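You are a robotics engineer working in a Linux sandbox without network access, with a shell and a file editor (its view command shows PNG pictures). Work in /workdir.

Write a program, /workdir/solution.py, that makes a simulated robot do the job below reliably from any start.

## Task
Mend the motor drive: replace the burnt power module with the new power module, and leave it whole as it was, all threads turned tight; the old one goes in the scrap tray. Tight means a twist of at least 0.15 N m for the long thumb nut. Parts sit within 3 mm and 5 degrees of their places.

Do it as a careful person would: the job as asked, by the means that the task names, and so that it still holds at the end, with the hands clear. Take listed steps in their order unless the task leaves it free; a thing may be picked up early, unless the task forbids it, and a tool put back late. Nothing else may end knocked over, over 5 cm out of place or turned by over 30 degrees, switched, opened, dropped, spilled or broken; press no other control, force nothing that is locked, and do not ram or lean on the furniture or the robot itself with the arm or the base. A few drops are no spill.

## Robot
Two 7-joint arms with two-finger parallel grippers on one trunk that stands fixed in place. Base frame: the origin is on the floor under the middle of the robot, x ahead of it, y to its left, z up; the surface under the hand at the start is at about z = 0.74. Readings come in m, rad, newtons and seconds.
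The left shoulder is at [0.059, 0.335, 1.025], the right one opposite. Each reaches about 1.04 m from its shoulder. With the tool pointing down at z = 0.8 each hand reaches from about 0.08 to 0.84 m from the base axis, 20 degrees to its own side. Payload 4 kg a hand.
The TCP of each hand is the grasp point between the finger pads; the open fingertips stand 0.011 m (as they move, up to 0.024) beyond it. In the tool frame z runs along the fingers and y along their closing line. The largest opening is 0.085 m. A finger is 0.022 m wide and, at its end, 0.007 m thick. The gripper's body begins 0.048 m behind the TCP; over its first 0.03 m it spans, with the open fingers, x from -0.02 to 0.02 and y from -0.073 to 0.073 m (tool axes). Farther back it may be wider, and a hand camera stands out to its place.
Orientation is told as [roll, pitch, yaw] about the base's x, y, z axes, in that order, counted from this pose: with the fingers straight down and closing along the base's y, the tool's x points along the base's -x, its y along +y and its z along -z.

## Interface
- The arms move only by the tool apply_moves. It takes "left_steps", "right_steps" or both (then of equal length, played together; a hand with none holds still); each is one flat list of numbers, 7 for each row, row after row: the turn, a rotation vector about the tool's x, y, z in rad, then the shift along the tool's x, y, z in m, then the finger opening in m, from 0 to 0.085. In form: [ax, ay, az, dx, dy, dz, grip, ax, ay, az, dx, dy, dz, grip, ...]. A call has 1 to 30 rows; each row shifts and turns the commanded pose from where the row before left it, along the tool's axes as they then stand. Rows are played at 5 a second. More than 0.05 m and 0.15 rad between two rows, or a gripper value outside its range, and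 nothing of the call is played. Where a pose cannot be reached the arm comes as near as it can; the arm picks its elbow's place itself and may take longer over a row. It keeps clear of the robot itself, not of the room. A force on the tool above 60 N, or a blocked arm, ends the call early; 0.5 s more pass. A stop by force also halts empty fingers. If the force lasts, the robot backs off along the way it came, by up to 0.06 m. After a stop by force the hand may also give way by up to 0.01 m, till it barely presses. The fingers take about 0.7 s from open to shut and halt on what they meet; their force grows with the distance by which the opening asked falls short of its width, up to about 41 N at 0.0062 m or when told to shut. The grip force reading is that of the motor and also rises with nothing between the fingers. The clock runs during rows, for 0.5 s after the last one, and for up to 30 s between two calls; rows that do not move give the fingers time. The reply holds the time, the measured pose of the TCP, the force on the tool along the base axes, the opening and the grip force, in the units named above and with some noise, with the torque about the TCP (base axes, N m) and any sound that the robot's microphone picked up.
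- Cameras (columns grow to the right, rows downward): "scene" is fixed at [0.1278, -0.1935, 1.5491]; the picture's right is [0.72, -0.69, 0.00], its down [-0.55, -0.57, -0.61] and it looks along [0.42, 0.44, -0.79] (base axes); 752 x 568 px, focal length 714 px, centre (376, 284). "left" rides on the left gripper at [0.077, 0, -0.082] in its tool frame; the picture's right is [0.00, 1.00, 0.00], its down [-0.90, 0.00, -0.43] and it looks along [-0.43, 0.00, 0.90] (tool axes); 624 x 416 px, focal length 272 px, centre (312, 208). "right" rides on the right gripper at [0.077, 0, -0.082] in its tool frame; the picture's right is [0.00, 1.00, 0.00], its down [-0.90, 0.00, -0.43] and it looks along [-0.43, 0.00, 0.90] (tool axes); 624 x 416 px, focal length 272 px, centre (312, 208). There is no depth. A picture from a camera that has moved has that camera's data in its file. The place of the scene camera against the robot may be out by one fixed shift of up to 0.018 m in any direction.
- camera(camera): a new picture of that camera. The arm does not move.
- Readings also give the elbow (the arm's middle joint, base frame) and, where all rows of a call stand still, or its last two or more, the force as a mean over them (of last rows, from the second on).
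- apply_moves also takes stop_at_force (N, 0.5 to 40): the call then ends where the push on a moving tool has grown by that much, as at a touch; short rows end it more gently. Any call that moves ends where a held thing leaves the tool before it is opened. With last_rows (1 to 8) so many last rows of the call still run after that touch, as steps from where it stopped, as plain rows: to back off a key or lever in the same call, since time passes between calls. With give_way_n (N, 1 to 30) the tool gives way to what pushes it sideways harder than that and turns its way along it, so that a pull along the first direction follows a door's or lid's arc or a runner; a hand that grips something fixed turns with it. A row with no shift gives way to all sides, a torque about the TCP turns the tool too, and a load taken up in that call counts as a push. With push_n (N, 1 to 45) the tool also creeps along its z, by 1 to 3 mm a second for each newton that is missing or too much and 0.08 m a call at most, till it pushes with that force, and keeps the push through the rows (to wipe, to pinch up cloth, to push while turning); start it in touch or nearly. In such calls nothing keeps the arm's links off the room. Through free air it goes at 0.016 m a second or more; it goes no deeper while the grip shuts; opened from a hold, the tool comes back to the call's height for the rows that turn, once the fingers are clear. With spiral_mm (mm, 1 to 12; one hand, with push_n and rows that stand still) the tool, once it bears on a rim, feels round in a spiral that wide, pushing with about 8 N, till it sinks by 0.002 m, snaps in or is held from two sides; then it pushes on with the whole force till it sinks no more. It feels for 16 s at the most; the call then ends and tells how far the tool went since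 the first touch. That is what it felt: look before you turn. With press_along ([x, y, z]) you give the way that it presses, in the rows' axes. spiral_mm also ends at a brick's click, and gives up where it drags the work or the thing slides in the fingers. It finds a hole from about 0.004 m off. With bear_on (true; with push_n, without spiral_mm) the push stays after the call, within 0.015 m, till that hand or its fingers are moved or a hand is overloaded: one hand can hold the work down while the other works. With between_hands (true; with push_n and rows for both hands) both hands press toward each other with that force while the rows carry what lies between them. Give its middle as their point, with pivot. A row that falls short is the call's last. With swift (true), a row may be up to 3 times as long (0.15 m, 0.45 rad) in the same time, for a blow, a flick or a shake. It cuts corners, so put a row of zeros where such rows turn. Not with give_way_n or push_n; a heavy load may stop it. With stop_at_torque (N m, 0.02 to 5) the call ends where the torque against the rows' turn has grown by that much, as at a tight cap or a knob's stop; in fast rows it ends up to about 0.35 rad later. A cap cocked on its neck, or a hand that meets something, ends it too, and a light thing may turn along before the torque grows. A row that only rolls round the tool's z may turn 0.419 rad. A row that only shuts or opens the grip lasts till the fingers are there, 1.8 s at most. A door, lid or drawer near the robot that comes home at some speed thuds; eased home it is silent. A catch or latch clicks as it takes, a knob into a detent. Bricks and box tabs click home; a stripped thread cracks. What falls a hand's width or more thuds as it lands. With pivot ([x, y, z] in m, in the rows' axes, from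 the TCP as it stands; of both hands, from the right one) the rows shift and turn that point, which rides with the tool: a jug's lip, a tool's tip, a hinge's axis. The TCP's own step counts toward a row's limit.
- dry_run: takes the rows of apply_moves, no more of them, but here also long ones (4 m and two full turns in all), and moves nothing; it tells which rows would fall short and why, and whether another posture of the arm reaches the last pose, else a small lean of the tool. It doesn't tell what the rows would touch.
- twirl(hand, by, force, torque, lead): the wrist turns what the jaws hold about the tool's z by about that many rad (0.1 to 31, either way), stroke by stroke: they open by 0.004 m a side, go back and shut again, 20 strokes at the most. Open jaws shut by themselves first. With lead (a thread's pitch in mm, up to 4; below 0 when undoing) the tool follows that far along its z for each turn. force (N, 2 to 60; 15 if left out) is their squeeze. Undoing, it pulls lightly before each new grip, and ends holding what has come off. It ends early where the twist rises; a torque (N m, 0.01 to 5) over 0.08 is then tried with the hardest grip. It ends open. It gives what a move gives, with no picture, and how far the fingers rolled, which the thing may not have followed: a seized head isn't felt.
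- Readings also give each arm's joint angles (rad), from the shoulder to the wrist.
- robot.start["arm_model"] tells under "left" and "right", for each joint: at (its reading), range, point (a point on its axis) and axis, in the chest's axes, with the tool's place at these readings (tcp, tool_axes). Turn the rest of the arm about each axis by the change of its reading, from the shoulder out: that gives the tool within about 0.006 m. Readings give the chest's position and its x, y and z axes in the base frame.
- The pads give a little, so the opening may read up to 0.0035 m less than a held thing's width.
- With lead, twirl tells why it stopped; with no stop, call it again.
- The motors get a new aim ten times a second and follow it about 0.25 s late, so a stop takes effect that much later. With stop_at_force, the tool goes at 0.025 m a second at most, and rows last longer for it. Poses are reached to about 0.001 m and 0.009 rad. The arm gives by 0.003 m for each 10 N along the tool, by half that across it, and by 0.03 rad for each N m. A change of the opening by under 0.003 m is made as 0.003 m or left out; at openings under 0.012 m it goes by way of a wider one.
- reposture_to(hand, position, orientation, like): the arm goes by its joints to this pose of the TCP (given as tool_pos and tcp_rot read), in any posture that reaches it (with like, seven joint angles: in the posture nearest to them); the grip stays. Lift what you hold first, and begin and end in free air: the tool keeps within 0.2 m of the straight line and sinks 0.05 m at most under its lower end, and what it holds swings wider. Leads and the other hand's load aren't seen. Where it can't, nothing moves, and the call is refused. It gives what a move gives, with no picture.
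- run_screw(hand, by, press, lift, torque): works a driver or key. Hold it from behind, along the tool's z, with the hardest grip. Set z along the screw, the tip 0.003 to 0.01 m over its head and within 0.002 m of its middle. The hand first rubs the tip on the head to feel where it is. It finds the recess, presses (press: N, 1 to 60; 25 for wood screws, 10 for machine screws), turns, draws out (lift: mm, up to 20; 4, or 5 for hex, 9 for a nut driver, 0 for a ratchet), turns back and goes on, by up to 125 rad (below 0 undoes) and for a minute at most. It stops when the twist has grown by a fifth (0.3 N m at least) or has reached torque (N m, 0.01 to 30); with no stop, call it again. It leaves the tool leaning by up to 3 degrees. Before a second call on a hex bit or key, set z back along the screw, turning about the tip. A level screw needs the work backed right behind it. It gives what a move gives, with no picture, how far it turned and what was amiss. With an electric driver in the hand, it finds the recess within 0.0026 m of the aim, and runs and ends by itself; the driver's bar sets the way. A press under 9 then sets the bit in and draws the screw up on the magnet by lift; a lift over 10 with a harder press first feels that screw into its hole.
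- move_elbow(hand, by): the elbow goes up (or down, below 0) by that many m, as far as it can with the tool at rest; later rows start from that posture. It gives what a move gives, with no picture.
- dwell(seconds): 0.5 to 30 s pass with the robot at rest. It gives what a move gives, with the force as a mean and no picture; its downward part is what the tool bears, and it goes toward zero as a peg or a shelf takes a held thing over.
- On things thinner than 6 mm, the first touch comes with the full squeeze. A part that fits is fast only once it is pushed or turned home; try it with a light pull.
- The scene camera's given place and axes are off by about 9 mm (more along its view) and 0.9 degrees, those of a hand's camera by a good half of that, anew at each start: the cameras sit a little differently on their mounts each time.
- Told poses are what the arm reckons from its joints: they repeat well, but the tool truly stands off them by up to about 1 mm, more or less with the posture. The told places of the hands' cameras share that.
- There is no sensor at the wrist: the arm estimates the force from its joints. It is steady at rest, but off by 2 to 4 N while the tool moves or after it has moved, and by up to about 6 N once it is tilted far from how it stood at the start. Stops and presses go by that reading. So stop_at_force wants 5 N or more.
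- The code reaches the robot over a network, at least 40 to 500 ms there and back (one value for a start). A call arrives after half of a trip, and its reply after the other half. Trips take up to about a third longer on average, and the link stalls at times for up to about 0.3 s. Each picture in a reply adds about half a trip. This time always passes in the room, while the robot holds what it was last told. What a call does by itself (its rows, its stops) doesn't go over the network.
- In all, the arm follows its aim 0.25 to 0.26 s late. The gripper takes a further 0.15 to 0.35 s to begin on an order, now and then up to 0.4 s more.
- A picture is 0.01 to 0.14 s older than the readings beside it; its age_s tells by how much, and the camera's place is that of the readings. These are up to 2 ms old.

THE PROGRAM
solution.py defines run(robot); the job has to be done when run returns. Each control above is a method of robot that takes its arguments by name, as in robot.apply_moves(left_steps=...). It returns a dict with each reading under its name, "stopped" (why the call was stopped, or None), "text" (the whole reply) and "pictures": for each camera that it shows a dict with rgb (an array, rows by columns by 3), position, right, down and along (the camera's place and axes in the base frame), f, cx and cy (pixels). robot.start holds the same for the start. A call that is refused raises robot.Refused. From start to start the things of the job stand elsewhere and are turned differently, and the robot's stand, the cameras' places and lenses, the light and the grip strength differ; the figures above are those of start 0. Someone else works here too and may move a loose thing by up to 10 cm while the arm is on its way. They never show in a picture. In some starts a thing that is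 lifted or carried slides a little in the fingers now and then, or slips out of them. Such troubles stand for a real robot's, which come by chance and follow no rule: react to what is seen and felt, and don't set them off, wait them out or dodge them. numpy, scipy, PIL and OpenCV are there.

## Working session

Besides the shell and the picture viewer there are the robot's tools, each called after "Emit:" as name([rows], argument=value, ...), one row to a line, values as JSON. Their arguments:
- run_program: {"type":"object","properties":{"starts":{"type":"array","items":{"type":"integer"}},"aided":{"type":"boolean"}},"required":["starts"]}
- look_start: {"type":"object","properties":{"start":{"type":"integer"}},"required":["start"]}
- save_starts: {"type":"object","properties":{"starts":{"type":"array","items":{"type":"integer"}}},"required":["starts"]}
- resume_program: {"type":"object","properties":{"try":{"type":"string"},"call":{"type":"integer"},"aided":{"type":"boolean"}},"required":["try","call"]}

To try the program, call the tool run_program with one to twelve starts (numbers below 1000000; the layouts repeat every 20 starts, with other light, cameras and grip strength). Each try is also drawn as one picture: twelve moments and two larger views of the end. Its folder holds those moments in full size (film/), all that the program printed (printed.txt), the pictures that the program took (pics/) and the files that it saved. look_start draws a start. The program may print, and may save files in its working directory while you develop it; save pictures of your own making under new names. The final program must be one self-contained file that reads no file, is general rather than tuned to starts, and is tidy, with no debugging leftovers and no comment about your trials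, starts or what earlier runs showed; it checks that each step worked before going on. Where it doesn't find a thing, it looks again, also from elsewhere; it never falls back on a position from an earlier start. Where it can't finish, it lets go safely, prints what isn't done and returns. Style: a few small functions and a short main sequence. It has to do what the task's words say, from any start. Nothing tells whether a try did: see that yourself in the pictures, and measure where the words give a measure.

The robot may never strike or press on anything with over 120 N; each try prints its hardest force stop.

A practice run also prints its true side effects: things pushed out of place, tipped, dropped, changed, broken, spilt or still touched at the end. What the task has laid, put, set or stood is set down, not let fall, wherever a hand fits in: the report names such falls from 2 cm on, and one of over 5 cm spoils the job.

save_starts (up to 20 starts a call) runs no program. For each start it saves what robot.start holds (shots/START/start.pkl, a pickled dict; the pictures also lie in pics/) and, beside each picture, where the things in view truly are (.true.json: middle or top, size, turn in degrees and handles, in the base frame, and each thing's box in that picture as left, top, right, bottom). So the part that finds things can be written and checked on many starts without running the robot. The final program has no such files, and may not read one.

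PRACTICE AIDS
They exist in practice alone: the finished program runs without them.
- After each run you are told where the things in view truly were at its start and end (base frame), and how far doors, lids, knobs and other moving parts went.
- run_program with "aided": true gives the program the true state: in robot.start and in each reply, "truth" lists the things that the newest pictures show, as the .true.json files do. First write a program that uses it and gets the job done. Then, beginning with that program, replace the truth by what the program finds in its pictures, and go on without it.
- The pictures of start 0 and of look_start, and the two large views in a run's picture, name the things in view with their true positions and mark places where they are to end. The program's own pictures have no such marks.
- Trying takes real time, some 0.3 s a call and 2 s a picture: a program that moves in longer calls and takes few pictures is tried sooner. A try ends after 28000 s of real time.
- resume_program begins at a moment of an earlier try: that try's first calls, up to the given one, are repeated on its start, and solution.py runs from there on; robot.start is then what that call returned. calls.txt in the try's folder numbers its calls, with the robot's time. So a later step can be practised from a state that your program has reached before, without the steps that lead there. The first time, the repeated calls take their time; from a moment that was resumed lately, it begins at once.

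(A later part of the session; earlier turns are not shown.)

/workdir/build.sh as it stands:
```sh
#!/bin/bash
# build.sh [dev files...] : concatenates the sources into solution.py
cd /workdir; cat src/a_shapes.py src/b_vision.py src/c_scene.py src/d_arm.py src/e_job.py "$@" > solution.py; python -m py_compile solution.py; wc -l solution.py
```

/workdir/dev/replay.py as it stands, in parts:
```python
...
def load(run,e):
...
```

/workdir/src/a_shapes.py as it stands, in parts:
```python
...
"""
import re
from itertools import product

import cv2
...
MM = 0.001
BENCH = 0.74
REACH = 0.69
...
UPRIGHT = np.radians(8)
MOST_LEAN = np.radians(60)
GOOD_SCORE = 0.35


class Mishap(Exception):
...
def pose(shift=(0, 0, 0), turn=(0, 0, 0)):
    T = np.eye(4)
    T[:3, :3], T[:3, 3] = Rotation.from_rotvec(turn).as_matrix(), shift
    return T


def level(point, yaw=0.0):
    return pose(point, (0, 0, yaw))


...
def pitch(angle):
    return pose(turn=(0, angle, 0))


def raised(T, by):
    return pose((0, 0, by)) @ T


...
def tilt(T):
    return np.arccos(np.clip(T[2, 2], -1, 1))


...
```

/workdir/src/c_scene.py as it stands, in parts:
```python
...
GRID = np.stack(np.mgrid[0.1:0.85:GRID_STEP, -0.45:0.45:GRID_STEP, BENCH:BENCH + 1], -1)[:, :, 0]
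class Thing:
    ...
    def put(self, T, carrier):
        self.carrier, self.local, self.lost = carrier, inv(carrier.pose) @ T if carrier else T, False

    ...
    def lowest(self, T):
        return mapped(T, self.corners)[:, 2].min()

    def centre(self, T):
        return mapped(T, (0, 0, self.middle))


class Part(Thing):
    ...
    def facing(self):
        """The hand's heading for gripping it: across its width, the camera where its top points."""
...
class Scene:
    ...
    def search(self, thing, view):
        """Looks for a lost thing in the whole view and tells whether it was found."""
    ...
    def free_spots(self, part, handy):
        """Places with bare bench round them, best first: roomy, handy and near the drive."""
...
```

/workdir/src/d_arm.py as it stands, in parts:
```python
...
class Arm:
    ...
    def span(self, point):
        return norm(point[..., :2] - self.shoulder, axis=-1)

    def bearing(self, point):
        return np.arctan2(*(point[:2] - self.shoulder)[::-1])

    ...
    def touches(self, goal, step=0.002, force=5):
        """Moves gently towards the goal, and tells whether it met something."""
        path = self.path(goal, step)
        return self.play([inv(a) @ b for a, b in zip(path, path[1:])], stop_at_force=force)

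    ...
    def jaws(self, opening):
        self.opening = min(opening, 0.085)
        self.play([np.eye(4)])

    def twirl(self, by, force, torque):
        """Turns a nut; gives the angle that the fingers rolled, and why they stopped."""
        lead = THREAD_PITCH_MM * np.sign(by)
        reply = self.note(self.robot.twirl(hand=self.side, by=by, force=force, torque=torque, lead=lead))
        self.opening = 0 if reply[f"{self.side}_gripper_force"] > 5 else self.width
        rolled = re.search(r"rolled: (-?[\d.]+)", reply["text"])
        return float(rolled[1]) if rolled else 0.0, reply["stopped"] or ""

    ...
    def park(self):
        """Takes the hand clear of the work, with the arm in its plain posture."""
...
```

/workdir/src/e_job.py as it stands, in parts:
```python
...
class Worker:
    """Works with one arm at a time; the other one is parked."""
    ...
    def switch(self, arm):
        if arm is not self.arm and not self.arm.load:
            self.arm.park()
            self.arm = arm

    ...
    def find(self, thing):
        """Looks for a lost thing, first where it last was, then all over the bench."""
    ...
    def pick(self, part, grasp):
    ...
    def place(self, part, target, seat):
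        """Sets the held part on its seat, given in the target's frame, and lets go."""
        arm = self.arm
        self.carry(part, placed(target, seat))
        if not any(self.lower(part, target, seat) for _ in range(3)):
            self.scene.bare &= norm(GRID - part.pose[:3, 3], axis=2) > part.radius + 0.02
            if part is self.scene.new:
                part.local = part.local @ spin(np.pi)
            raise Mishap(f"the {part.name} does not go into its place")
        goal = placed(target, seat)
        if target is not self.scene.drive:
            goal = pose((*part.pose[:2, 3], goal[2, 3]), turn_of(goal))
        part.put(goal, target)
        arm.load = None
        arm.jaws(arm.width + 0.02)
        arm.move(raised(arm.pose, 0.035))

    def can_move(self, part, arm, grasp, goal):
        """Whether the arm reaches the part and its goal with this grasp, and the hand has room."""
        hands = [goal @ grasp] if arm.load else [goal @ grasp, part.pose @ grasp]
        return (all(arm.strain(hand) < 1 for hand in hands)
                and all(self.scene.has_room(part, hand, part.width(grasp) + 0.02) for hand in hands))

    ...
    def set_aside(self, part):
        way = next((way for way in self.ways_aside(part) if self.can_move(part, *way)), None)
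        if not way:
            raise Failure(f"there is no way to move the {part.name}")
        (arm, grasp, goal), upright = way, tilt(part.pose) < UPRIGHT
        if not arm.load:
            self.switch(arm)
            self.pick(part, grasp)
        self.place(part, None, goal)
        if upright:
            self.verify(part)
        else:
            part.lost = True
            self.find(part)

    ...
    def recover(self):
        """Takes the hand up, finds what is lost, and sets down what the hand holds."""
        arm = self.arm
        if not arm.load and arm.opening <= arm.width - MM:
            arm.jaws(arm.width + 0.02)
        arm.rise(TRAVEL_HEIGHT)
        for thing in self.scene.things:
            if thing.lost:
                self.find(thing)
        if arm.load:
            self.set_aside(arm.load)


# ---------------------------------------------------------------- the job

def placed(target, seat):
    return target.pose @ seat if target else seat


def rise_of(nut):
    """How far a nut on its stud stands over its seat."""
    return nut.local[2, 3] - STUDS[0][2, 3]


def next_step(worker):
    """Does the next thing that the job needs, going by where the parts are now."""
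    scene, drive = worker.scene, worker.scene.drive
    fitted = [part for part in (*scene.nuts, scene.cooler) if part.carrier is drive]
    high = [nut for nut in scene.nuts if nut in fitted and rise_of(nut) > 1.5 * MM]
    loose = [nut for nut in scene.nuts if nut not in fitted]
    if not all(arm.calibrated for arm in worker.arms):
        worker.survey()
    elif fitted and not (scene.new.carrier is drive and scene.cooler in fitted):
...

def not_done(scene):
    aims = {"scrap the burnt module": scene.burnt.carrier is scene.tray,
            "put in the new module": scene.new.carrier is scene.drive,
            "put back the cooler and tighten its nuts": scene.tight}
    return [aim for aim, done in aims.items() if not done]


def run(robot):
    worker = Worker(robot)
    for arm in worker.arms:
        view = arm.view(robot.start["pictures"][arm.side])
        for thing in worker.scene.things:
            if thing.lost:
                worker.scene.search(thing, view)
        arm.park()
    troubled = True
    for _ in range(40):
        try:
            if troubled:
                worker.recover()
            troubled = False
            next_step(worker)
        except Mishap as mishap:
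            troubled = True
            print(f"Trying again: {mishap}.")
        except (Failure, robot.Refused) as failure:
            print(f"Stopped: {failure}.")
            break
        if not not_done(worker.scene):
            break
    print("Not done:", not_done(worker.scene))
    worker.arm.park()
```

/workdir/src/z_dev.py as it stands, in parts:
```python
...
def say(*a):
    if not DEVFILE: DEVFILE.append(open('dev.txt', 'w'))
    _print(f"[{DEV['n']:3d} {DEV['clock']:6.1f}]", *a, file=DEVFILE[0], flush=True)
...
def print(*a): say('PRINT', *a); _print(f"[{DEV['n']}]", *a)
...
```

```bash
cd /workdir && cat src/z_dev.py && cat dev/mock.py && cat dev/show.sh && ls runs
```

```text
# ======== development hooks ========
import pickle, time, traceback
np.set_printoptions(precision=1, suppress=True, linewidth=200)
DEV = dict(n=0, truth=[], clock=0, log=[], pic=None, depth=0)
NAMES = {'motor drive': 'motor drive base', 'cooler': 'module cooler', 'thumb nut': 'long thumb nut'}
DEVFILE = []
def say(*a):
    if not DEVFILE: DEVFILE.append(open('dev.txt', 'w'))
    _print(f"[{DEV['n']:3d} {DEV['clock']:6.1f}]", *a, file=DEVFILE[0], flush=True)
_print = print
def print(*a): say('PRINT', *a); _print(f"[{DEV['n']}]", *a)
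def truth_line():
    return ' | '.join(f"{t['name'][:8]} {t['centre']} y{t['yaw']:.0f} t{t['tilt']}" for t in DEV['truth'] if t['name'] in
                      ('motor drive base', 'module cooler', 'long thumb nut', 'new power module', 'burnt power module', 'scrap tray'))
def versus(thing, T):
    mid = mapped(T, [0, 0, {'motor drive': .024, 'cooler': .014, 'thumb nut': .017, 'scrap tray': .014}.get(thing.name, .0095)])
    ts = [t for t in DEV['truth'] if t['name'] == NAMES.get(thing.name, thing.name)]
    if not ts: return f'at {mid * 1e3} tilt {np.degrees(tilt(T)):.1f}'
    t = min(ts, key=lambda t: norm(mid - t['centre']))
    yaw = '' if thing.shape is NUT else f" yaw {np.degrees(wrap(heading(T) - np.radians(t['yaw']))):.1f}({t['yaw']:.0f})"
    return f"err {(mid - t['centre']) * 1e3}{yaw} tilt {np.degrees(tilt(T)):.1f}/{t['tilt']}"
class Proxy:
    def __init__(s, robot): s.r, s.start, s.Refused = robot, robot.start, robot.Refused; DEV['truth'] = robot.start.get('truth', [])
    def __getattr__(s, name):
        def call(**kw):
            r = getattr(s.r, name)(**kw); DEV['n'] += 1; DEV['clock'] = r.get('clock', DEV['clock'])
            if name == 'camera': DEV['truth'] = r.get('truth', []); DEV['pic'] = DEV['n']
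            else:
                side = kw.get('hand') or ('left' if 'left_steps' in kw else 'right')
                extra = [l for l in r['text'].split('\n') if l and not l.startswith(('left_', 'right_', 'clock', 'chest', 'right joints', 'left joints', 'stopped in row', 'stopped: '))]
                if len(kw.get(side + '_steps', [])) == 7 and kw[side + '_steps'][2] == 0.07: say('     push', r[side + '_tool_pos'][2], r[side + '_tcp_rot'][2], 'Tz', r[side + '_torque'][2], 'Fz', r[side + '_wrist_force'][2], 'w', r[side + '_width'], r[side + '_gripper_force'], r['stopped'] or '', *extra)
                elif name != 'apply_moves' or r['stopped'] or extra:
                    say('  ', name, side, {k: round(float(v), 2) for k, v in kw.items() if k in ('by', 'force', 'torque')} or '', r[side + '_tool_pos'], r[side + '_tcp_rot'], 'F', r[side + '_wrist_force'],
                        'w', r[side + '_width'], 'q', np.array(r[side + '_joint angles']), (r['stopped'] or '').replace('the force on the tool changed by', 'force')[:110], ' / '.join(extra)[:200])
            return r
        return call
def _hook(cls, name):
    def deco(f):
        old = getattr(cls, name)
        setattr(cls, name, lambda self, *a, **k: f(old, self, *a, **k))
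    return deco
@_hook(Scene, 'examine')
def _(old, self, *a, **k):
    r = old(self, *a, **k); DEV['score'] = r[0]; DEV['best'] = max(DEV.get('best', 0), r[0]); return r
def _state(scene):
    return [(t.name, t.local if t.local is None else t.local.copy(), t.lost, getattr(t.carrier, 'name', getattr(t.carrier, 'side', None))) for t in scene.things]
@_hook(Scene, 'refit')
def _(old, self, thing, view, *a, **k):
    DEV['log'].append(dict(kind='follow', n=DEV['pic'], i=self.things.index(thing), state=_state(self), args=a, mount=view.mount.copy(), told=view.told, hand=view.hand[1], width=DEV.get('width'), truth=DEV['truth']))
    DEV['best'] = 0
    if not old(self, thing, view, *a, **k):
        say(f"     follow {thing.name} FAILED {DEV['best']:.2f}", truth_line()); return False
    held = f' held {thing.local[:3, 3] * 1e3} lean {np.degrees(np.arcsin(thing.local[0, 2])):.1f}' if isinstance(thing.carrier, Arm) else ''
    say(f"     follow {thing.name} {DEV['best']:.2f} {versus(thing, thing.pose)}{held}"); return True
@_hook(Scene, 'search')
def _(old, self, thing, view, *a, **k):
    DEV['log'].append(dict(kind='search', n=DEV['pic'], i=self.things.index(thing), state=_state(self), args=(), mount=view.mount.copy(), told=view.told, hand=view.hand[1], width=DEV.get('width'), truth=DEV['truth']))
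    DEV['best'] = 0; t = time.process_time(); r = old(self, thing, view, *a, **k)
    say(f"     search {thing.name} {r} {DEV['best']:.2f} {time.process_time() - t:.1f}s", versus(thing, thing.pose) if r else truth_line()); return r
@_hook(Scene, 'seat_score')
def _(old, self, part, seat, view):
    DEV['log'].append(dict(kind='seat', n=DEV['pic'], i=self.things.index(part), state=_state(self), args=(seat,), mount=view.mount.copy(), told=view.told, hand=view.hand[1], width=DEV.get('width'), truth=DEV['truth']))
    r = old(self, part, seat, view); say(f"     seat {part.name} {r:.2f} ({DEV['score']:.2f})", versus(part, self.drive.pose @ seat)); return r
@_hook(Arm, 'view')
def _(old, self, *a):
    DEV['width'] = self.width; return old(self, *a)
for _name in ('set_aside', 'install', 'run_down', 'tighten', 'recover', 'stand_up'):
    if hasattr(Worker, _name):
        @_hook(Worker, _name)
        def _(old, self, *a, _name=_name, **k):
            say('STEP', _name, [x.name for x in a if hasattr(x, 'name')]); r = old(self, *a, **k)
            say('done', truth_line()); return r
@_hook(Arm, 'feels_tight')
def _(old, self, *a):
    r = old(self, *a); say('     TWIST', r); return r
@_hook(Worker, 'calibrate')
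def _(old, self, arm):
    old(self, arm); say('     mount', arm.mount[:3, 3] * 1e3, np.degrees(turn_of(arm.mount)))
_run = run
def run(robot):
    try: _run(Proxy(robot))
    except Exception: print(traceback.format_exc())
    finally: say('END cpu', time.process_time()); pickle.dump(DEV['log'], open('log.pkl', 'wb'))
"""Crude kinematic stand-in for the robot, to catch slips of logic."""
import sys,os,pickle,json,glob; sys.path[:0]=['/workdir']
import solution as S
from solution import pose,level,mapped,inv,norm,np,cv2,Rotation,turn_of,heading,wrap,raised,tilt
LENS=pose([-.077,0,.082]); LENS[:3,:3]=Rotation.from_matrix(np.diag([-1,1,-1])@np.array([[0,1,0],[-.9,0,-.435],[-.435,0,.9]]).T).as_matrix()
COL={'motor drive base':[(235,235,235),(40,120,60),(225,225,215),(40,100,55)]+[(230,230,230)]*4+[(70,170,120)]*2+[(190,150,40),(170,170,170)]*2,
 'new power module':[(30,95,200),(240,240,240),(45,45,50)],'burnt power module':[(75,48,36),(190,180,150),(45,45,50)],'module cooler':[(45,45,52),(15,15,18),(90,110,120),(90,110,120)],
 'long thumb nut':[(200,45,40),(235,70,60),(30,5,5)],'scrap tray':[(190,45,40)]}
class Body:
    def __init__(s,name,shape,T,w=0): s.name,s.shape,s.T,s.w,s.turns=name,shape,T,w,None; s.c=np.vstack([p.corners for p in shape])
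class Mock:
    class Refused(Exception): pass
    def __init__(s,n,events=None):
        st=pickle.load(open(f'/workdir/shots/{n}/start.pkl','rb')); T={}; s.events=events or {}; s.rng=np.random.default_rng(n); s.lifts=0
        for f in glob.glob(f'/workdir/shots/{n}/pics/*.true.json'):
            j=json.load(open(f)); j=j if isinstance(j,list) else j['things']
            for t in j: T.setdefault(t['name'],t)
        P=lambda n: level([*T[n]['centre'][:2],.74],np.radians(T[n]['yaw'])); D=P('motor drive base')
        s.drive=Body('motor drive base',S.BOARD,D); s.tray=Body('scrap tray',[S.box(110,130,0,4)],P('scrap tray')); s.tray.shape=S.TRAY
        s.parts=[Body('new power module',S.MODULE,P('new power module'),.037),Body('burnt power module',S.MODULE,D@S.SOCKET,.037),Body('module cooler',S.COOLER,D@S.COOLER_SEAT,.044)]+[Body('long thumb nut',S.NUT,D@x,.025) for x in S.STUDS]
        for b in s.parts[3:]: b.turns=39.
        s.H={a:pose(st[a+'_tool_pos']) for a in('left','right')}; s.w=dict(left=.085,right=.085); s.held=dict(left=None,right=None); s.clock=0; s.n=0
        s.err={a:pose(s.rng.normal(0,.003,3),s.rng.normal(0,.005,3)) for a in s.H}; s.q7={a:0 for a in s.H}
        s.start=s.reply(); s.start['pictures']={a:s.picture(a) for a in s.H}
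    def truth(s): return [dict(name=b.name,centre=mapped(b.T,[0,0,b.c[:,2].max()/2]).round(3).tolist(),yaw=round(np.degrees(heading(b.T))),tilt=round(np.degrees(tilt(b.T)))) for b in [s.drive,s.tray]+s.parts]
    def reply(s,stopped=None,text=''):
        r=dict(clock=s.clock,stopped=stopped,text=text,truth=s.truth())
        for a,H in s.H.items():
            g=1 if a=='left' else -1; d=H[:2,3]-[.06,.335*g]; q7=wrap(np.pi-g*(heading(H)-np.arctan2(d[1],d[0])))
            r.update({a+'_tool_pos':H[:3,3].round(4).tolist(),a+'_tcp_rot':Rotation.from_matrix(H[:3,:3]).as_euler('xyz').round(3).tolist(),a+'_width':s.w[a],a+'_wrist_force':[0,0,0],a+'_torque':[0,0,.4*bool(s.held[a] and s.held[a][0].turns==39)],a+'_gripper_force':40 if s.held[a] else 0,a+'_joint angles':[0]*6+[q7]})
        return r
    def picture(s,a):
        C=s.H[a]@LENS; R=C@s.err[a]; K=2; im=np.full((416*K,624*K,3),(110,145,178),np.uint8); zb=np.full(im.shape[:2],9.,np.float32)
        px=lambda L:(np.array([312,208])+272*L[:,:2]/np.maximum(L[:,2:],.01))*K-.5
        hand=[S.box(22,7,t,t+38,y=g*(s.w[a]*500+3.5)) for t in [2500*(s.w[a]-.011)**2-24.3] for g in(1,-1)]+[S.box(30,30,25,60,y=g*(s.w[a]*500+22)) for g in (1,-1)]
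        for shape,T,cols in [(b.shape if b is not s.tray else [S.box(110,130,0,4)]+[S.box(3,130,4,27,x=x) for x in(-53.5,53.5)]+[S.box(110,3,4,27,y=y) for y in(-63.5,63.5)],b.T,COL[b.name]*5) for b in [s.drive,s.tray]+s.parts]+[(hand,s.H[a],[(25,25,28)]*4)]:
            M=inv(R)@T
            for p,col in zip(shape,cols):
                L=mapped(M,p.corners); n=len(L)//2
                if L[:,2].min()<.012: continue
                faces=[[i,(i+1)%n,(i+1)%n+n,i+n] for i in range(n)]+[list(range(n)),list(range(n,2*n))]
                for f,N in zip(faces,p.normals):
                    Nc=M[:3,:3]@N; d=Nc@L[f[0]]
                    if d>=0: continue
                    P=px(L[f]); lo=np.maximum(P.min(0).astype(int)-1,0); hi=np.minimum(P.max(0).astype(int)+2,im.shape[1::-1])
                    if (hi<=lo).any(): continue
                    yy,xx=np.mgrid[lo[1]:hi[1],lo[0]:hi[0]]; m=np.ones(xx.shape,bool); sg=np.sign(cv2.contourArea(np.float32(P),True))
                    for A,B in zip(P,np.roll(P,-1,0)): m&=sg*((B[0]-A[0])*(yy-A[1])-(B[1]-A[1])*(xx-A[0]))>=0
                    z=d/(Nc[0]*((xx+.5)/K-312)/272+Nc[1]*((yy+.5)/K-208)/272+Nc[2]+1e-12); m&=(z<zb[yy,xx])&(z>0)
                    zb[yy[m],xx[m]]=z[m]; im[yy[m],xx[m]]=np.array(col)*(.5+.5*max(0,(T[:3,:3]@N)[2]))
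        im=cv2.resize(im,None,fx=1/K,fy=1/K,interpolation=cv2.INTER_AREA); im=np.clip(im+s.rng.normal(0,2,im.shape),0,255).astype(np.uint8)
        return dict(rgb=im,position=C[:3,3],right=C[:3,0],down=C[:3,1],along=C[:3,2],f=272,cx=312,cy=208)
    def camera(s,camera):
        s.n+=1; p=s.picture(camera); cv2.imwrite(f'pics/{s.n:03d}_{camera}.png',p['rgb'][...,::-1]); return dict(stopped=None,text='',truth=s.truth(),pictures={camera:p})
    def floor(s,b):
        L=inv(s.drive.T)@b.T; Lt=inv(s.tray.T)@b.T; r=norm(L[:2,3])
        if abs(Lt[0,3])<.05 and abs(Lt[1,3])<.06: return .744
        if abs(L[0,3])>.08 or abs(L[1,3])>.048: return .74
        if b.w==.025: return .7838 if norm(abs(L[:2,3])-[.044,0])<.0012 else .788
        if b.w==.044: return .7736 if r<.0012 else .788
        return .7547 if r<.0012 and L[0,0]>.999 else .7588
    def grip(s,a,g):
        H=s.H[a]
        if s.held[a] and g>s.w[a]+.002:
            b=s.held[a][0]; s.held[a]=None; low=mapped(b.T,b.c)[:,2].min(); fall=low-s.floor(b)
            if fall>.003: S.say('MOCK fall',b.name,fall)
            if b.turns is None: b.T=raised(b.T,-fall); s.settle(b)
            if b.w==.025 and abs(s.floor(b)-.7838)<1e-5 and b.turns is None: b.turns=0.
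        if not s.held[a]:
            for b in s.parts:
                P=mapped(inv(H)@b.T,S.points_of([(b.shape,np.eye(4))])); P=P[(abs(P[:,0])<.011)&(P[:,2]>-.022)&(P[:,2]<.015)]
                if len(P) and abs(P[:,1]).max()<s.w[a]/2+.001 and np.ptp(P[:,1])>g:
                    b.T=H@pose([0,-(P[:,1].max()+P[:,1].min())/2,0])@inv(H)@b.T; s.held[a]=(b,inv(H)@b.T,b.T[2,3]); s.w[a]=np.ptp(P[:,1]); return
            s.w[a]=g
    def settle(s,b):
        ups=[np.array(u,float) for u in [(0,0,1),(0,0,-1),(1,0,0),(-1,0,0),(0,1,0),(0,-1,0)]]; up=b.T[2,:3]
        if b.w==.025: r=S.unit(up*[1,1,0]+1e-9); ups=ups[:2]+[r*.949+[0,0,.316]]
        u=max(ups,key=lambda u:u@up); ax=np.cross(b.T[:3,:3]@u,[0,0,1]); ang=np.arcsin(min(1,norm(ax)))
        if ang>.15: S.say('MOCK topples',b.name,np.degrees(ang))
        c=mapped(b.T,b.c.mean(0)); b.T=pose(c,S.unit(ax)*ang)@pose(-c)@b.T; b.T=raised(b.T,s.floor(b)-mapped(b.T,b.c)[:,2].min())
    def apply_moves(s,left_steps=None,right_steps=None,stop_at_force=None,**kw):
        s.n+=1; a='left' if left_steps else 'right'; rows=np.reshape(left_steps or right_steps,(-1,7)); F=np.array([-1,1,-1]); assert len(rows)<=30
        for r in rows:
            assert norm(r[:3])<=.15 and norm(r[3:6])<=.05 and 0<=r[6]<=.085,r
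            s.grip(a,r[6]); s.clock+=.2; s.H[a]=s.H[a]@pose(r[3:6]*F,r[:3]*F); g=1 if a=='left' else -1
            if norm(mapped(s.H[a],[0,0,.309])-[.06,.335*g,1.025])>.735: return s.reply(None,'out of reach')
            if abs(s.reply()[a+'_joint angles'][6])>3.0 and s.n>4: S.say('MOCK wrist limit')
            low=S.points_of([(S.hand_shape(s.w[a])[1::3],s.H[a])])[:,2].min()+.001
            if low<.74: S.say('MOCK fingers in bench',low)
            if s.held[a]:
                b,L,z0=s.held[a]; b.T=s.H[a]@L; d=s.floor(b)-mapped(b.T,b.c)[:,2].min()
                if b.turns is not None and b.T[2,3]>z0+.003:
                    assert b.turns<=0,'lifting the drive'; b.turns=None
                if d>1e-4 and r[5]>0 and b.turns is None:
                    s.H[a]=raised(s.H[a],d); b.T=s.H[a]@L
                    if not stop_at_force: S.say('MOCK hard contact',b.name,d)
                    return s.reply('force')
                if z0 and b.T[2,3]>z0+.012:
                    s.held[a]=(b,L,0) if 0 else (b,L,None); s.lifts+=1; ev=s.events.get(s.lifts)
                    if ev: return ev(s,a,b) or s.reply()
        return s.reply()
    def twirl(s,hand,by,force,torque,lead):
        s.n+=1; s.clock+=60; H=s.H[hand]; b=min(s.parts[3:],key=lambda b:norm(b.T[:2,3]-H[:2,3])); assert norm(b.T[:2,3]-H[:2,3])<.002 and b.turns is not None
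        new=np.clip(b.turns+by,0,39); d=new-b.turns; b.turns=new; b.T=raised(b.T,-d*.0008/6.283); s.H[hand]=raised(H,-d*.0008/6.283)@level((0,0,0),s.rng.uniform(-1,1)); s.w[hand]=.0376; s.held[hand]=None; stop=None
        if new==0: s.grip(hand,0); s.H[hand]=raised(s.H[hand],.005); b.T=raised(b.T,.005); b.turns=None; stop='it has come off its thread and is still held'
        if new==39: stop='the twist at the wrist rose to the torque asked for'
        return s.reply(stop,f'fingers rolled: {d:.3f}')
    def reposture_to(s,hand,position,orientation,like=None):
        s.n+=1; s.H[hand]=pose(position,Rotation.from_euler('xyz',orientation).as_rotvec()); return s.reply()
def drop(turn,shift):
    def ev(s,a,b):
        s.held[a]=None; s.w[a]=0; b.T=pose(b.T[:3,3]+[*shift,0],(0,0,s.rng.uniform(-3,3)))@pose(turn=turn); s.settle(b); S.say('MOCK drop',b.name); return s.reply('a held thing left the tool')
    return ev
def slide(dz):
    def ev(s,a,b): s.held[a]=(b,raised(s.held[a][1],-dz),None)
    return ev
if __name__=='__main__':
    os.makedirs('/workdir/tmp/mock/pics',exist_ok=True); os.chdir('/workdir/tmp/mock'); os.system('rm -f pics/*')
    m=Mock(int(sys.argv[1]),eval(sys.argv[2]) if len(sys.argv)>2 else None); S.run(m); print(S.truth_line(),[b.turns for b in m.parts[3:]])
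#!/bin/bash
# show.sh run from to : compact log
awk -v a=${2:-0} -v b=${3:-9999} '{n=$0; sub(/^\[ */,"",n); n=n+0; if(n>=a&&n<=b) print}' /workdir/runs/$1/dev.txt | grep -v "\] done" | sed -e 's/FAILED \([0-9.]*\) .*/FAILED \1/' -e 's/\(search .* False [0-9.]* [0-9.]*s\) .*/\1/' -e 's/  */ /g' -e 's/power module/pm/' -e 's/apply_moves/am/' -e 's/motor drive/drv/' -e 's/follow/f/' -e "s/{'by': //" -e "s/'force': //" -e "s/'torque': //" | cut -c1-${4:-190}
002_start0
003_start0
004_start0
005_start0
006_start0
007_start0
008_start0
009_start0
010_start1
010_start10
010_start2
010_start3
010_start4
010_start5
010_start6
010_start7
010_start8
010_start9
011_start0
011_start2
011_start4
011_start9
012_start0
012_start2
012_start3
012_start4
013_start1
013_start10
013_start11
013_start12
013_start13
013_start5
013_start6
013_start7
013_start8
013_start9
```

```bash
cd /workdir && sed -i "s#os.makedirs('/workdir/tmp/mock/pics',exist_ok=True); os.chdir('/workdir/tmp/mock')#D='/workdir/runs/'+os.environ.get('M','mock'); os.makedirs(D+'/pics',exist_ok=True); os.chdir(D)#" dev/mock.py && ./build.sh src/z_dev.py && export OMP_NUM_THREADS=1 OPENBLAS_NUM_THREADS=1 && (M=mockA python dev/mock.py 12 > tmp/a.txt 2>&1 & M=mockB python dev/mock.py 12 "{1:drop((0,1.3,0),(-.05,-.06))}" > tmp/b.txt 2>&1; wait); cat tmp/a.txt tmp/b.txt; grep -n "STEP\|MOCK\|PRINT" runs/mockB/dev.txt
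```

```text
1120 solution.py
[314] Not done: []
motor dr [0.501, 0.122, 0.764] y-103 t0 | scrap tr [0.699, 0.251, 0.742] y-69 t0 | new powe [0.501, 0.122, 0.764] y-103 t0 | burnt po [0.699, 0.25, 0.753] y111 t0 | module c [0.501, 0.122, 0.787] y-103 t0 | long thu [0.511, 0.165, 0.796] y85 t0 | long thu [0.491, 0.079, 0.796] y137 t0 [np.float64(39.0), np.float64(39.0)]
[43] Trying again: the thumb nut slipped out of the fingers.
[332] Not done: []
motor dr [0.501, 0.122, 0.764] y-103 t0 | scrap tr [0.699, 0.251, 0.742] y-69 t0 | new powe [0.501, 0.122, 0.764] y-103 t0 | burnt po [0.698, 0.253, 0.753] y111 t0 | module c [0.501, 0.122, 0.787] y-103 t0 | long thu [0.511, 0.165, 0.796] y-165 t0 | long thu [0.491, 0.079, 0.796] y105 t0 [np.float64(39.0), np.float64(39.0)]
6:[  2    0.0] STEP recover []
21:[ 27   33.0] STEP set_aside ['thumb nut']
30:[ 42  218.4] MOCK drop long thumb nut
32:[ 43  218.6] PRINT Trying again: the thumb nut slipped out of the fingers.
33:[ 43  218.6] STEP recover []
41:[ 50  228.4] STEP set_aside ['thumb nut']
57:[ 76  421.6] STEP set_aside ['cooler']
68:[ 97  439.0] STEP install ['burnt power module', 'scrap tray']
81:[118  455.8] STEP install ['new power module', 'motor drive']
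95:[139  470.2] STEP install ['cooler', 'motor drive']
109:[160  486.6] STEP install ['thumb nut', 'motor drive']
110:[160  486.6] STEP set_aside ['thumb nut']
124:[183  502.4] STEP install ['thumb nut', 'motor drive']
138:[203  512.0] STEP run_down ['thumb nut']
148:[218  637.6] STEP install ['thumb nut', 'motor drive']
162:[239  647.2] STEP run_down ['thumb nut']
172:[254  773.6] STEP tighten ['thumb nut']
187:[280  842.2] STEP tighten ['thumb nut']
202:[306  911.4] STEP tighten ['thumb nut']
219:[332  921.2] PRINT Not done: []
```

```bash
cd /workdir && python - <<'EOF'
import re
p='src/e_job.py'; s=open(p).read()
i=s.index('def not_done(scene):')
s=s[:i]+'''def not_done(scene):
    aims = {"scrap the burnt module": scene.burnt.carrier is scene.tray,
            "put in the new module": scene.new.carrier is scene.drive,
            "put back the cooler and tighten its nuts": scene.tight}
    return [aim for aim, done in aims.items() if not done]


def work(worker):
    troubled = True
    for _ in range(MOST_STEPS):
        try:
            if troubled:
                worker.recover()
            troubled = False
            next_step(worker)
        except Mishap as mishap:
            troubled = True
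            print(f"Trying again: {mishap}.")
        if not not_done(worker.scene):
            return


def run(robot):
    worker = Worker(robot)
    try:
        worker.begin(robot.start)
        work(worker)
    except (Failure, robot.Refused) as failure:
        print(f"Stopped: {failure}.")
    worker.withdraw()
    for aim in not_done(worker.scene):
        print(f"Not done: {aim}.")
'''
s=s.replace('''        if arm.load:
            self.set_aside(arm.load)

''','''        if arm.load:
            self.set_aside(arm.load)

    def begin(self, start):
        """Takes what the first pictures show, and parks both arms."""
        for arm in self.arms:
            view = arm.view(start["pictures"][arm.side])
            for thing in self.scene.things:
                if thing.lost:
                    self.scene.search(thing, view)
            arm.park()

    def withdraw(self):
        """Lowers what the hand still holds till it bears on something, lets go and parks the arm."""
        arm, part = self.arm, self.arm.load
        with suppress(Mishap, arm.robot.Refused):
            if part:
                arm.touches(raised(arm.pose, BENCH - part.lowest(part.pose) - 5 * MM), step=0.005)
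        with suppress(Mishap, arm.robot.Refused):
            arm.release()
            arm.park()

''')
s=s.replace('''        if not arm.load and arm.opening <= arm.width - MM:
            arm.jaws(arm.width + 0.02)
''','''        if not arm.load:
            arm.release()
''')
s=s.replace('''        part.put(goal, target)
        arm.load = None
        arm.jaws(arm.width + 0.02)
''','''        part.put(goal, target)
        arm.release()
''')
open(p,'w').write(s)
p='src/d_arm.py'; s=open(p).read()
s=s.replace('''    def twirl(self, by''','''    def release(self):
        self.load = None
        if self.opening == 0:
            self.jaws(self.width + 0.02)

    def twirl(self, by''')
open(p,'w').write(s)
p='src/a_shapes.py'; s=open(p).read()
s=s.replace('import re\n','import re\nfrom contextlib import suppress\n').replace('GOOD_SCORE = 0.35\n','GOOD_SCORE = 0.35\nMOST_STEPS = 40\n')
open(p,'w').write(s)
EOF
cat > src/y_tests.py <<'EOF'

# ======== scenario tests (dev) ========
def tip(worker, part, yaw, angle=np.pi / 2, keep=False):
    """lay a part over by angle about the closing line of a hand with this heading"""
    frame = level(part.centre(part.pose), yaw)
    spots = worker.scene.free_spots(part, sum(arm.span(GRID) < REACH - 0.05 for arm in worker.arms))
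    grasp = part.grasp(yaw, min(0, MOST_LEAN - angle))
    for arm, spot in product(sorted(worker.arms, key=lambda a: a is not worker.arm), spots[:40]):
        goal = level(spot, arm.bearing(spot) + arm.sign * np.pi / 2) @ pitch(angle) @ inv(frame) @ part.pose
        goal = raised(goal, BENCH - part.lowest(goal))
        if worker.can_move(part, arm, grasp, goal):
            say('TIP', part.name, arm.side, spot)
            worker.switch(arm); worker.pick(part, grasp); worker.place(part, None, goal)
            part.lost = True; worker.find(part)
            return True
    say('TIP no way'); return False

def persist(worker, f, done, n=8):
    troubled = False
    for _ in range(n):
        try:
            if troubled: worker.recover()
            troubled = False
            if done(): return
            f()
        except Mishap as m:
            troubled = True; print('mishap', m)

def drop_in_carry(worker, part, share):
    """open the fingers on the way"""
    old = Worker.carry
    def carry(self, p, goal):
        if p is not part: return old(self, p, goal)
        Worker.carry = old
        mid = goal.copy(); mid[:2, 3] = part.pose[:2, 3] * (1 - share) + goal[:2, 3] * share
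        mid[:3, :3] = part.pose[:3, :3]
        old(self, p, mid)
        say('DROP', part.name, part.pose[:3, 3] * 1e3)
        self.arm.jaws(self.arm.width + 0.012); self.arm.jaws(0)
    Worker.carry = carry

def scenario(worker, k):
    s = worker.scene
    persist(worker, worker.survey, lambda: all(a.calibrated for a in worker.arms))
    up = lambda p: (lambda: p.known and tilt(p.pose) < UPRIGHT and not p.carrier and abs(p.pose[2, 3] - BENCH) < .002)
    if k == 0:
        for _ in range(2):
            persist(worker, lambda: tip(worker, s.new, s.new.facing() + np.pi) or tip(worker, s.new, s.new.facing()), lambda t=tilt(s.new.pose): tilt(s.new.pose) > t + 1, 3)
        persist(worker, lambda: worker.set_aside(s.new), up(s.new))
    if k == 1:
        persist(worker, lambda: tip(worker, s.new, s.new.facing() + np.pi / 2) or tip(worker, s.new, s.new.facing() - np.pi / 2), lambda: tilt(s.new.pose) > 1, 3)
        persist(worker, lambda: worker.set_aside(s.new), up(s.new))
    if k >= 2:
        nut = s.nuts[0]
        for share in [(0.95, 0.9), (0.5, 0.95), (0.2, 0.95), (0.08, 0.95)][k - 2]:
            drop_in_carry(worker, nut, share)
            try: worker.set_aside(nut)
            except Mishap as m: print('mishap', m); worker.recover()
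            persist(worker, lambda: worker.set_aside(nut), up(nut))

def work(worker):
    worker.recover()
    k = SCEN[min(SCEN, key=lambda xy: norm(np.array(xy) - worker.scene.drive.pose[:2, 3]))]
    say('SCENARIO', k); scenario(worker, k)
EOF
python - <<'EOF'
import glob,json
for n in range(20):
    T={}
    for f in glob.glob(f'/workdir/shots/{n}/pics/*.true.json'):
        j=json.load(open(f)); j=j if isinstance(j,list) else j['things']
        for t in j: T.setdefault(t['name'],t)
    print(n,*[(k[:5],T[k]['centre'][:2],round(T[k]['yaw'])) for k in ('motor drive base','new power module','scrap tray')],[k for k in T if k not in('motor drive base','new power module','scrap tray','burnt power module','module cooler','long thumb nut')])
EOF
```

```text
0 ('motor', [0.484, 0.062], -72) ('new p', [0.51, -0.106], -88) ('scrap', [0.484, 0.276], -66) ['scrap', 'yellow patch plug', 'yellow patch lead', 'radio module', 'red patch plug', 'clip-in fan', 'red patch lead', 'four-pole plug']
1 ('motor', [0.643, -0.081], -142) ('new p', [0.498, -0.183], -85) ('scrap', [0.383, 0.062], 166) ['scrap', 'radio module', 'yellow patch plug', 'clip-in fan', 'yellow patch lead', 'four-pole plug', 'three-pole plug', 'red patch plug']
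2 ('motor', [0.492, 0.054], -99) ('new p', [0.477, -0.08], -78) ('scrap', [0.465, 0.264], -102) ['scrap', 'radio module', 'clip-in fan', 'four-pole plug', 'three-pole plug', 'yellow patch plug', 'yellow patch lead', 'stub antenna', 'motor drive leaflet']
3 ('motor', [0.478, 0.075], -62) ('new p', [0.449, -0.055], -78) ('scrap', [0.602, 0.302], -112) ['scrap', 'yellow patch plug', 'yellow patch lead', 'red patch plug', 'red patch lead', 'radio module', 'clip-in fan']
4 ('motor', [0.444, -0.043], -132) ('new p', [0.438, -0.188], -99) ('scrap', [0.442, 0.196], -82) ['scrap', 'radio module', 'clip-in fan', 'yellow patch plug', 'yellow patch lead', 'motor drive leaflet', 'four-pole plug', 'three-pole plug']
5 ('motor', [0.61, -0.017], -113) ('new p', [0.481, -0.153], -103) ('scrap', [0.557, 0.231], -88) ['scrap', 'yellow patch plug', 'yellow patch lead', 'red patch plug', 'red patch lead', 'radio module', 'clip-in fan']
6 ('motor', [0.414, -0.033], -42) ('new p', [0.454, -0.172], -65) ('scrap', [0.503, 0.17], -79) ['scrap', 'radio module', 'clip-in fan', 'yellow patch lead', 'yellow patch plug', 'four-pole plug', 'three-pole plug', 'stub antenna']
7 ('motor', [0.516, 0.028], -41) ('new p', [0.631, -0.123], -66) ('scrap', [0.536, 0.252], -86) ['scrap', 'clip-in fan', 'radio module', 'yellow patch plug', 'three-pole plug', 'four-pole plug', 'stub antenna', 'yellow patch lead']
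8 ('motor', [0.6, -0.106], -141) ('new p', [0.487, -0.253], -100) ('scrap', [0.454, 0.112], -57) ['scrap', 'yellow patch plug', 'yellow patch lead', 'radio module', 'clip-in fan', 'red patch plug', 'four-pole plug']
9 ('motor', [0.612, 0.071], -122) ('new p', [0.486, -0.085], -84) ('scrap', [0.424, 0.088], -101) ['scrap', 'yellow patch lead', 'yellow patch plug', 'radio module', 'clip-in fan', 'red patch lead', 'red patch plug', 'motor drive leaflet']
10 ('motor', [0.479, 0.161], -96) ('new p', [0.522, -0.096], -86) ('scrap', [0.632, 0.168], -97) ['scrap', 'radio module', 'yellow patch plug', 'four-pole plug', 'yellow patch lead', 'clip-in fan', 'three-pole plug', 'stub antenna']
11 ('motor', [0.399, 0.015], -95) ('new p', [0.503, -0.195], -80) ('scrap', [0.438, 0.229], -119) ['scrap', 'radio module', 'clip-in fan', 'four-pole plug', 'three-pole plug', 'stub antenna', 'motor drive leaflet', 'yellow patch plug', 'yellow patch lead']
12 ('motor', [0.501, 0.122], -103) ('new p', [0.56, -0.036], -76) ('scrap', [0.699, 0.251], -69) ['scrap', 'yellow patch lead', 'yellow patch plug', 'red patch lead', 'red patch plug', 'radio module', 'four-pole plug']
13 ('motor', [0.539, -0.026], -88) ('new p', [0.457, -0.189], -89) ('scrap', [0.356, 0.033], 97) ['scrap', 'yellow patch plug', 'yellow patch lead', 'red patch plug', 'red patch lead', 'radio module', 'clip-in fan']
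14 ('motor', [0.49, 0.097], -57) ('new p', [0.595, -0.154], -85) ('scrap', [0.724, 0.209], -79) ['scrap', 'yellow patch lead', 'yellow patch plug', 'radio module', 'four-pole plug', 'clip-in fan', 'red patch lead', 'red patch plug']
15 ('motor', [0.662, 0.056], -119) ('new p', [0.584, -0.067], -98) ('scrap', [0.539, 0.284], -80) ['scrap', 'radio module', 'clip-in fan', 'four-pole plug', 'yellow patch lead', 'yellow patch plug', 'three-pole plug', 'stub antenna']
16 ('motor', [0.46, -0.097], -59) ('new p', [0.547, -0.293], -85) ('scrap', [0.483, 0.1], -95) ['scrap', 'yellow patch lead', 'yellow patch plug', 'radio module', 'red patch plug', 'red patch lead', 'clip-in fan', 'four-pole plug']
17 ('motor', [0.458, 0.035], -115) ('new p', [0.518, -0.112], -57) ('scrap', [0.559, 0.248], -66) ['scrap', 'radio module', 'clip-in fan', 'four-pole plug', 'yellow patch lead', 'yellow patch plug', 'three-pole plug', 'stub antenna']
18 ('motor', [0.586, -0.013], -154) ('new p', [0.399, -0.155], -100) ('scrap', [0.576, 0.16], -96) ['scrap', 'yellow patch plug', 'radio module', 'yellow patch lead', 'clip-in fan', 'four-pole plug', 'red patch plug', 'three-pole plug']
19 ('motor', [0.353, -0.021], -114) ('new p', [0.336, -0.197], -103) ('scrap', [0.591, 0.028], -100) ['scrap', 'clip-in fan', 'radio module', 'four-pole plug', 'three-pole plug', 'stub antenna', 'yellow patch plug', 'yellow patch lead', 'brass thumb nut']
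```

```bash
cd /workdir && echo "SCEN = {(0.49,0.097):0,(0.662,0.056):0,(0.46,-0.097):1,(0.458,0.035):2,(0.586,-0.013):3,(0.353,-0.021):4,(0.492,0.054):5}" > tmp/scen.py && ./build.sh src/z_dev.py src/y_tests.py tmp/scen.py && export OMP_NUM_THREADS=1 OPENBLAS_NUM_THREADS=1 && (M=mockA python dev/mock.py 14 > tmp/a.txt 2>&1 & M=mockB python dev/mock.py 17 > tmp/b.txt 2>&1; wait); cat tmp/a.txt tmp/b.txt; dev/show.sh mockA 26 | cut -c1-150; grep -n "STEP\|MOCK\|PRINT\|DROP" runs/mockB/dev.txt
```

```text
1210 solution.py
[121] Not done: scrap the burnt module.
[121] Not done: put in the new module.
[121] Not done: put back the cooler and tighten its nuts.
motor dr [0.49, 0.097, 0.764] y-57 t0 | scrap tr [0.724, 0.209, 0.742] y-79 t0 | new powe [0.37, 0.01, 0.749] y-42 t0 | burnt po [0.49, 0.097, 0.764] y-57 t0 | module c [0.49, 0.097, 0.787] y-57 t0 | long thu [0.466, 0.134, 0.796] y-57 t0 | long thu [0.514, 0.06, 0.796] y-57 t0 [39.0, 39.0]
[47] mishap the thumb nut slipped out of the fingers
[65] mishap the thumb nut slipped out of the fingers
[71] Not done: scrap the burnt module.
[71] Not done: put in the new module.
[71] Not done: put back the cooler and tighten its nuts.
motor dr [0.458, 0.035, 0.764] y-115 t0 | scrap tr [0.559, 0.248, 0.742] y-66 t0 | new powe [0.518, -0.112, 0.749] y-57 t0 | burnt po [0.458, 0.035, 0.764] y-115 t0 | module c [0.458, 0.035, 0.787] y-115 t0 | long thu [0.569, -0.019, 0.757] y-115 t0 | long thu [0.439, -0.005, 0.796] y-115 t0 [None, 39.0]
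[ 27 31.2] reposture_to left [0.42, 0.48, 1.0] [0.0, 0.0, -2.759] F [0, 0, 0] w 0.085 q [0. 0. 0. 0. 0. 0. 0.] 
[ 29 33.4] search new pm True 0.65 1.8s err [-0. -0. 0.5] yaw -0.0(-85) tilt 0.0/0
[ 29 33.4] TIP new pm right [0.4 0. 0.7]
[ 32 37.2] f new pm 0.66 err [-0. 0. 0.5] yaw -0.0(-85) tilt 0.0/0
[ 34 37.8] f new pm 0.66 err [-0. -0. 0.5] yaw 0.0(-85) tilt 0.0/0
[ 36 39.4] f new pm 0.65 err [-0. 0.2 0.5] yaw 0.0(-85) tilt 0.0/0
[ 40 40.8] f new pm 0.65 err [-0.1 0. 0.8] yaw 0.0(-85) tilt 0.0/0 held [ -7.4 0. -27.7] lean 30.0
[ 43 49.0] f new pm 0.64 err [ 0.5 -0.7 -0.5] yaw 0.0(138) tilt 90.0/90 held [ -7.4 0. -27.7] lean 30.0
[ 45 49.6] f new pm 0.64 err [ 0.6 -0.7 -0.2] yaw 0.1(138) tilt 90.0/90 held [ -7.4 0. -27.7] lean 30.0
[ 46 51.0] am right [0.3821, -0.0009, 0.7762] [0.004, 1.047, -0.728] F [0, 0, 0] w 0.036314248304756686 q [0. 0. 0. 0. 0. 0. 1.6] force 
[ 47 51.0] f new pm 0.64 err [ 0.6 -0.7 -0.3] yaw 0.1(138) tilt 90.0/90 held [ -7.4 0. -27.7] lean 30.0
[ 52 56.2] search new pm True 0.62 1.9s err [ 0.5 -0.7 -0.2] yaw 0.4(138) tilt 90.0/90
[ 52 56.2] TIP new pm right [0.4 0. 0.7]
[ 55 59.6] f new pm 0.66 err [ 0.6 -0.7 -0.2] yaw 0.1(138) tilt 90.0/90
[ 57 60.2] f new pm 0.66 err [ 0.6 -0.7 -0.2] yaw 0.2(138) tilt 90.0/90
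[ 59 61.8] f new pm 0.65 err [ 0.6 -0.8 -0.2] yaw 0.3(138) tilt 90.0/90
[ 63 63.0] f new pm 0.64 err [ 0.5 -0.5 -0. ] yaw 0.2(138) tilt 90.0/90 held [-10.1 0.1 -9.2] lean 60.0
[ 65 65.6] f new pm 0.63 err [-0.1 0.1 -0.9] yaw 0.1(138) tilt 180.0/180 held [-9.7 0.1 -9.6] lean 60.0
[ 67 66.4] f new pm 0.63 err [ 0. 0. -0.6] yaw 0.1(138) tilt 180.0/180 held [-9.7 0.1 -9.6] lean 60.0
[ 67 66.4] MOCK fingers in bench 0.7397695877117798
[ 67 66.4] MOCK fingers in bench 0.7378695877117797
[ 67 66.4] MOCK fingers in bench 0.7359695877117797
[ 67 66.4] MOCK fingers in bench 0.7340695877117797
[ 67 66.4] MOCK fingers in bench 0.7321695877117796
[ 68 67.8] am right [0.3797, 0.0012, 0.754] [0.003, 1.047, -0.729] F [0, 0, 0] w 0.036338709600855834 q [0. 0. 0. 0. 0. 0. 1.6] force 
[ 69 67.8] f new pm 0.63 err [-0. 0. -1.] yaw 0.1(138) tilt 180.0/180 held [-9.7 0.1 -9.6] lean 60.0
[ 69 67.8] MOCK fingers in bench 0.7348891545565167
[ 74 73.2] search new pm True 0.61 1.6s err [-0. 0.1 -0.6] yaw 0.3(138) tilt 180.0/180
[ 74 73.2] STEP set_aside ['new pm']
[ 77 76.6] f new pm 0.66 err [-0.1 0. -0.6] yaw -0.1(138) tilt 180.0/180
[ 79 77.2] f new pm 0.66 err [-0.2 0.1 -0.6] yaw -0.0(138) tilt 180.0/180
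[ 81 78.8] f new pm 0.67 err [-0.2 0.1 -0.6] yaw 0.1(138) tilt 180.0/180
[ 85 80.2] f new pm 0.67 err [-0.1 -0.1 -0.3] yaw 0.1(138) tilt 180.0/180 held [ 1.6 0. -12.2] lean -30.0
[ 88 87.2] f new pm 0.64 err [-0.6 0.8 -0.6] yaw 0.0(-42) tilt 90.0/90 held [ 1.7 0. -12.3] lean -30.0
[ 90 87.8] f new pm 0.64 err [-0.6 0.7 -0.3] yaw 0.1(-42) tilt 90.0/90 held [ 1.7 0. -12.3] lean -30.0
[ 91 89.2] am right [0.3858, -0.0042, 0.7762] [0.004, 1.047, -0.728] F [0, 0, 0] w 0.03630589338029935 q [0. 0. 0. 0. 0. 0. 1.6] force 
[ 92 89.2] f new pm 0.64 err [-0.6 0.7 -0.4] yaw 0.1(-42) tilt 90.0/90 held [ 1.7 0. -12.3] lean -30.0
[ 97 94.4] search new pm True 0.63 1.5s err [-0.6 0.7 -0.2] yaw -0.3(-42) tilt 90.0/90
[ 97 94.4] STEP set_aside ['new pm']
[100 98.0] f new pm 0.66 err [-0.6 0.7 -0.2] yaw 0.2(-42) tilt 90.0/90
[102 98.6] f new pm 0.65 err [-0.5 0.6 -0.2] yaw -0.4(-42) tilt 90.0/90
[104 100.2] f new pm 0.65 err [-0.5 0.7 -0.2] yaw -0.1(-42) tilt 90.0/90
[108 101.4] f new pm 0.63 err [-0.7 0.8 -0.1] yaw 0.0(-42) tilt 90.0/90 held [ 9.7 -0. -20.7] lean -60.0
[110 104.0] f new pm 0.62 err [0. 0. 0.7] yaw 0.1(-42) tilt 0.0/0 held [ 9.8 -0. -20.7] lean -60.0
[112 104.8] f new pm 0.62 err [ 0. -0. 0.5] yaw 0.1(-42) tilt 0.0/0 held [ 9.8 -0. -20.7] lean -60.0
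[112 104.8] MOCK fingers in bench 0.7385512577567684
[112 104.8] MOCK fingers in bench 0.7366512577567684
[113 106.2] am right [0.3797, 0.0013, 0.7589] [-0.004, 1.047, -0.736] F [0, 0, 0] w 0.03644982124325677 q [0. 0. 0. 0. 0. 0. 1.6] force 
[114 106.2] f new pm 0.62 err [0. 0. 0.6] yaw 0.1(-42) tilt 0.0/0 held [ 9.8 -0. -20.7] lean -60.0
[114 106.2] MOCK fingers in bench 0.7397951178773112
[119 111.4] search new pm True 0.65 1.5s err [-0.1 0. 0.5] yaw -0.1(-42) tilt 0.0/0
[121 111.8] reposture_to right [0.42, -0.48, 1.0] [0.0, 0.0, 2.759] F [0, 0, 0] w 0.05644982124325677 q [0. 0. 0. 0. 0. 0. 0.] 
[121 111.8] PRINT Not done: scrap the burnt module.
[121 111.8] PRINT Not done: put in the new module.
[121 111.8] PRINT Not done: put back the cooler and tighten its nuts.
[121 111.8] END cpu 67.273986646
6:[  2    0.0] STEP recover []
22:[ 27   32.8] STEP set_aside ['thumb nut']
32:[ 45  220.2] DROP thumb nut [565.3  -5.8 813.2]
33:[ 45  220.2] MOCK fall long thumb nut 0.07307309992029165
34:[ 47  220.6] PRINT mishap the thumb nut slipped out of the fingers
35:[ 47  220.6] STEP recover []
39:[ 51  224.6] STEP set_aside ['thumb nut']
44:[ 63  229.0] DROP thumb nut [569.5 -18.6 757.2]
45:[ 63  229.0] MOCK fall long thumb nut 0.016998007495333867
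46:[ 65  229.4] PRINT mishap the thumb nut slipped out of the fingers
47:[ 65  229.4] STEP recover []
52:[ 71  231.2] PRINT Not done: scrap the burnt module.
53:[ 71  231.2] PRINT Not done: put in the new module.
54:[ 71  231.2] PRINT Not done: put back the cooler and tighten its nuts.
```

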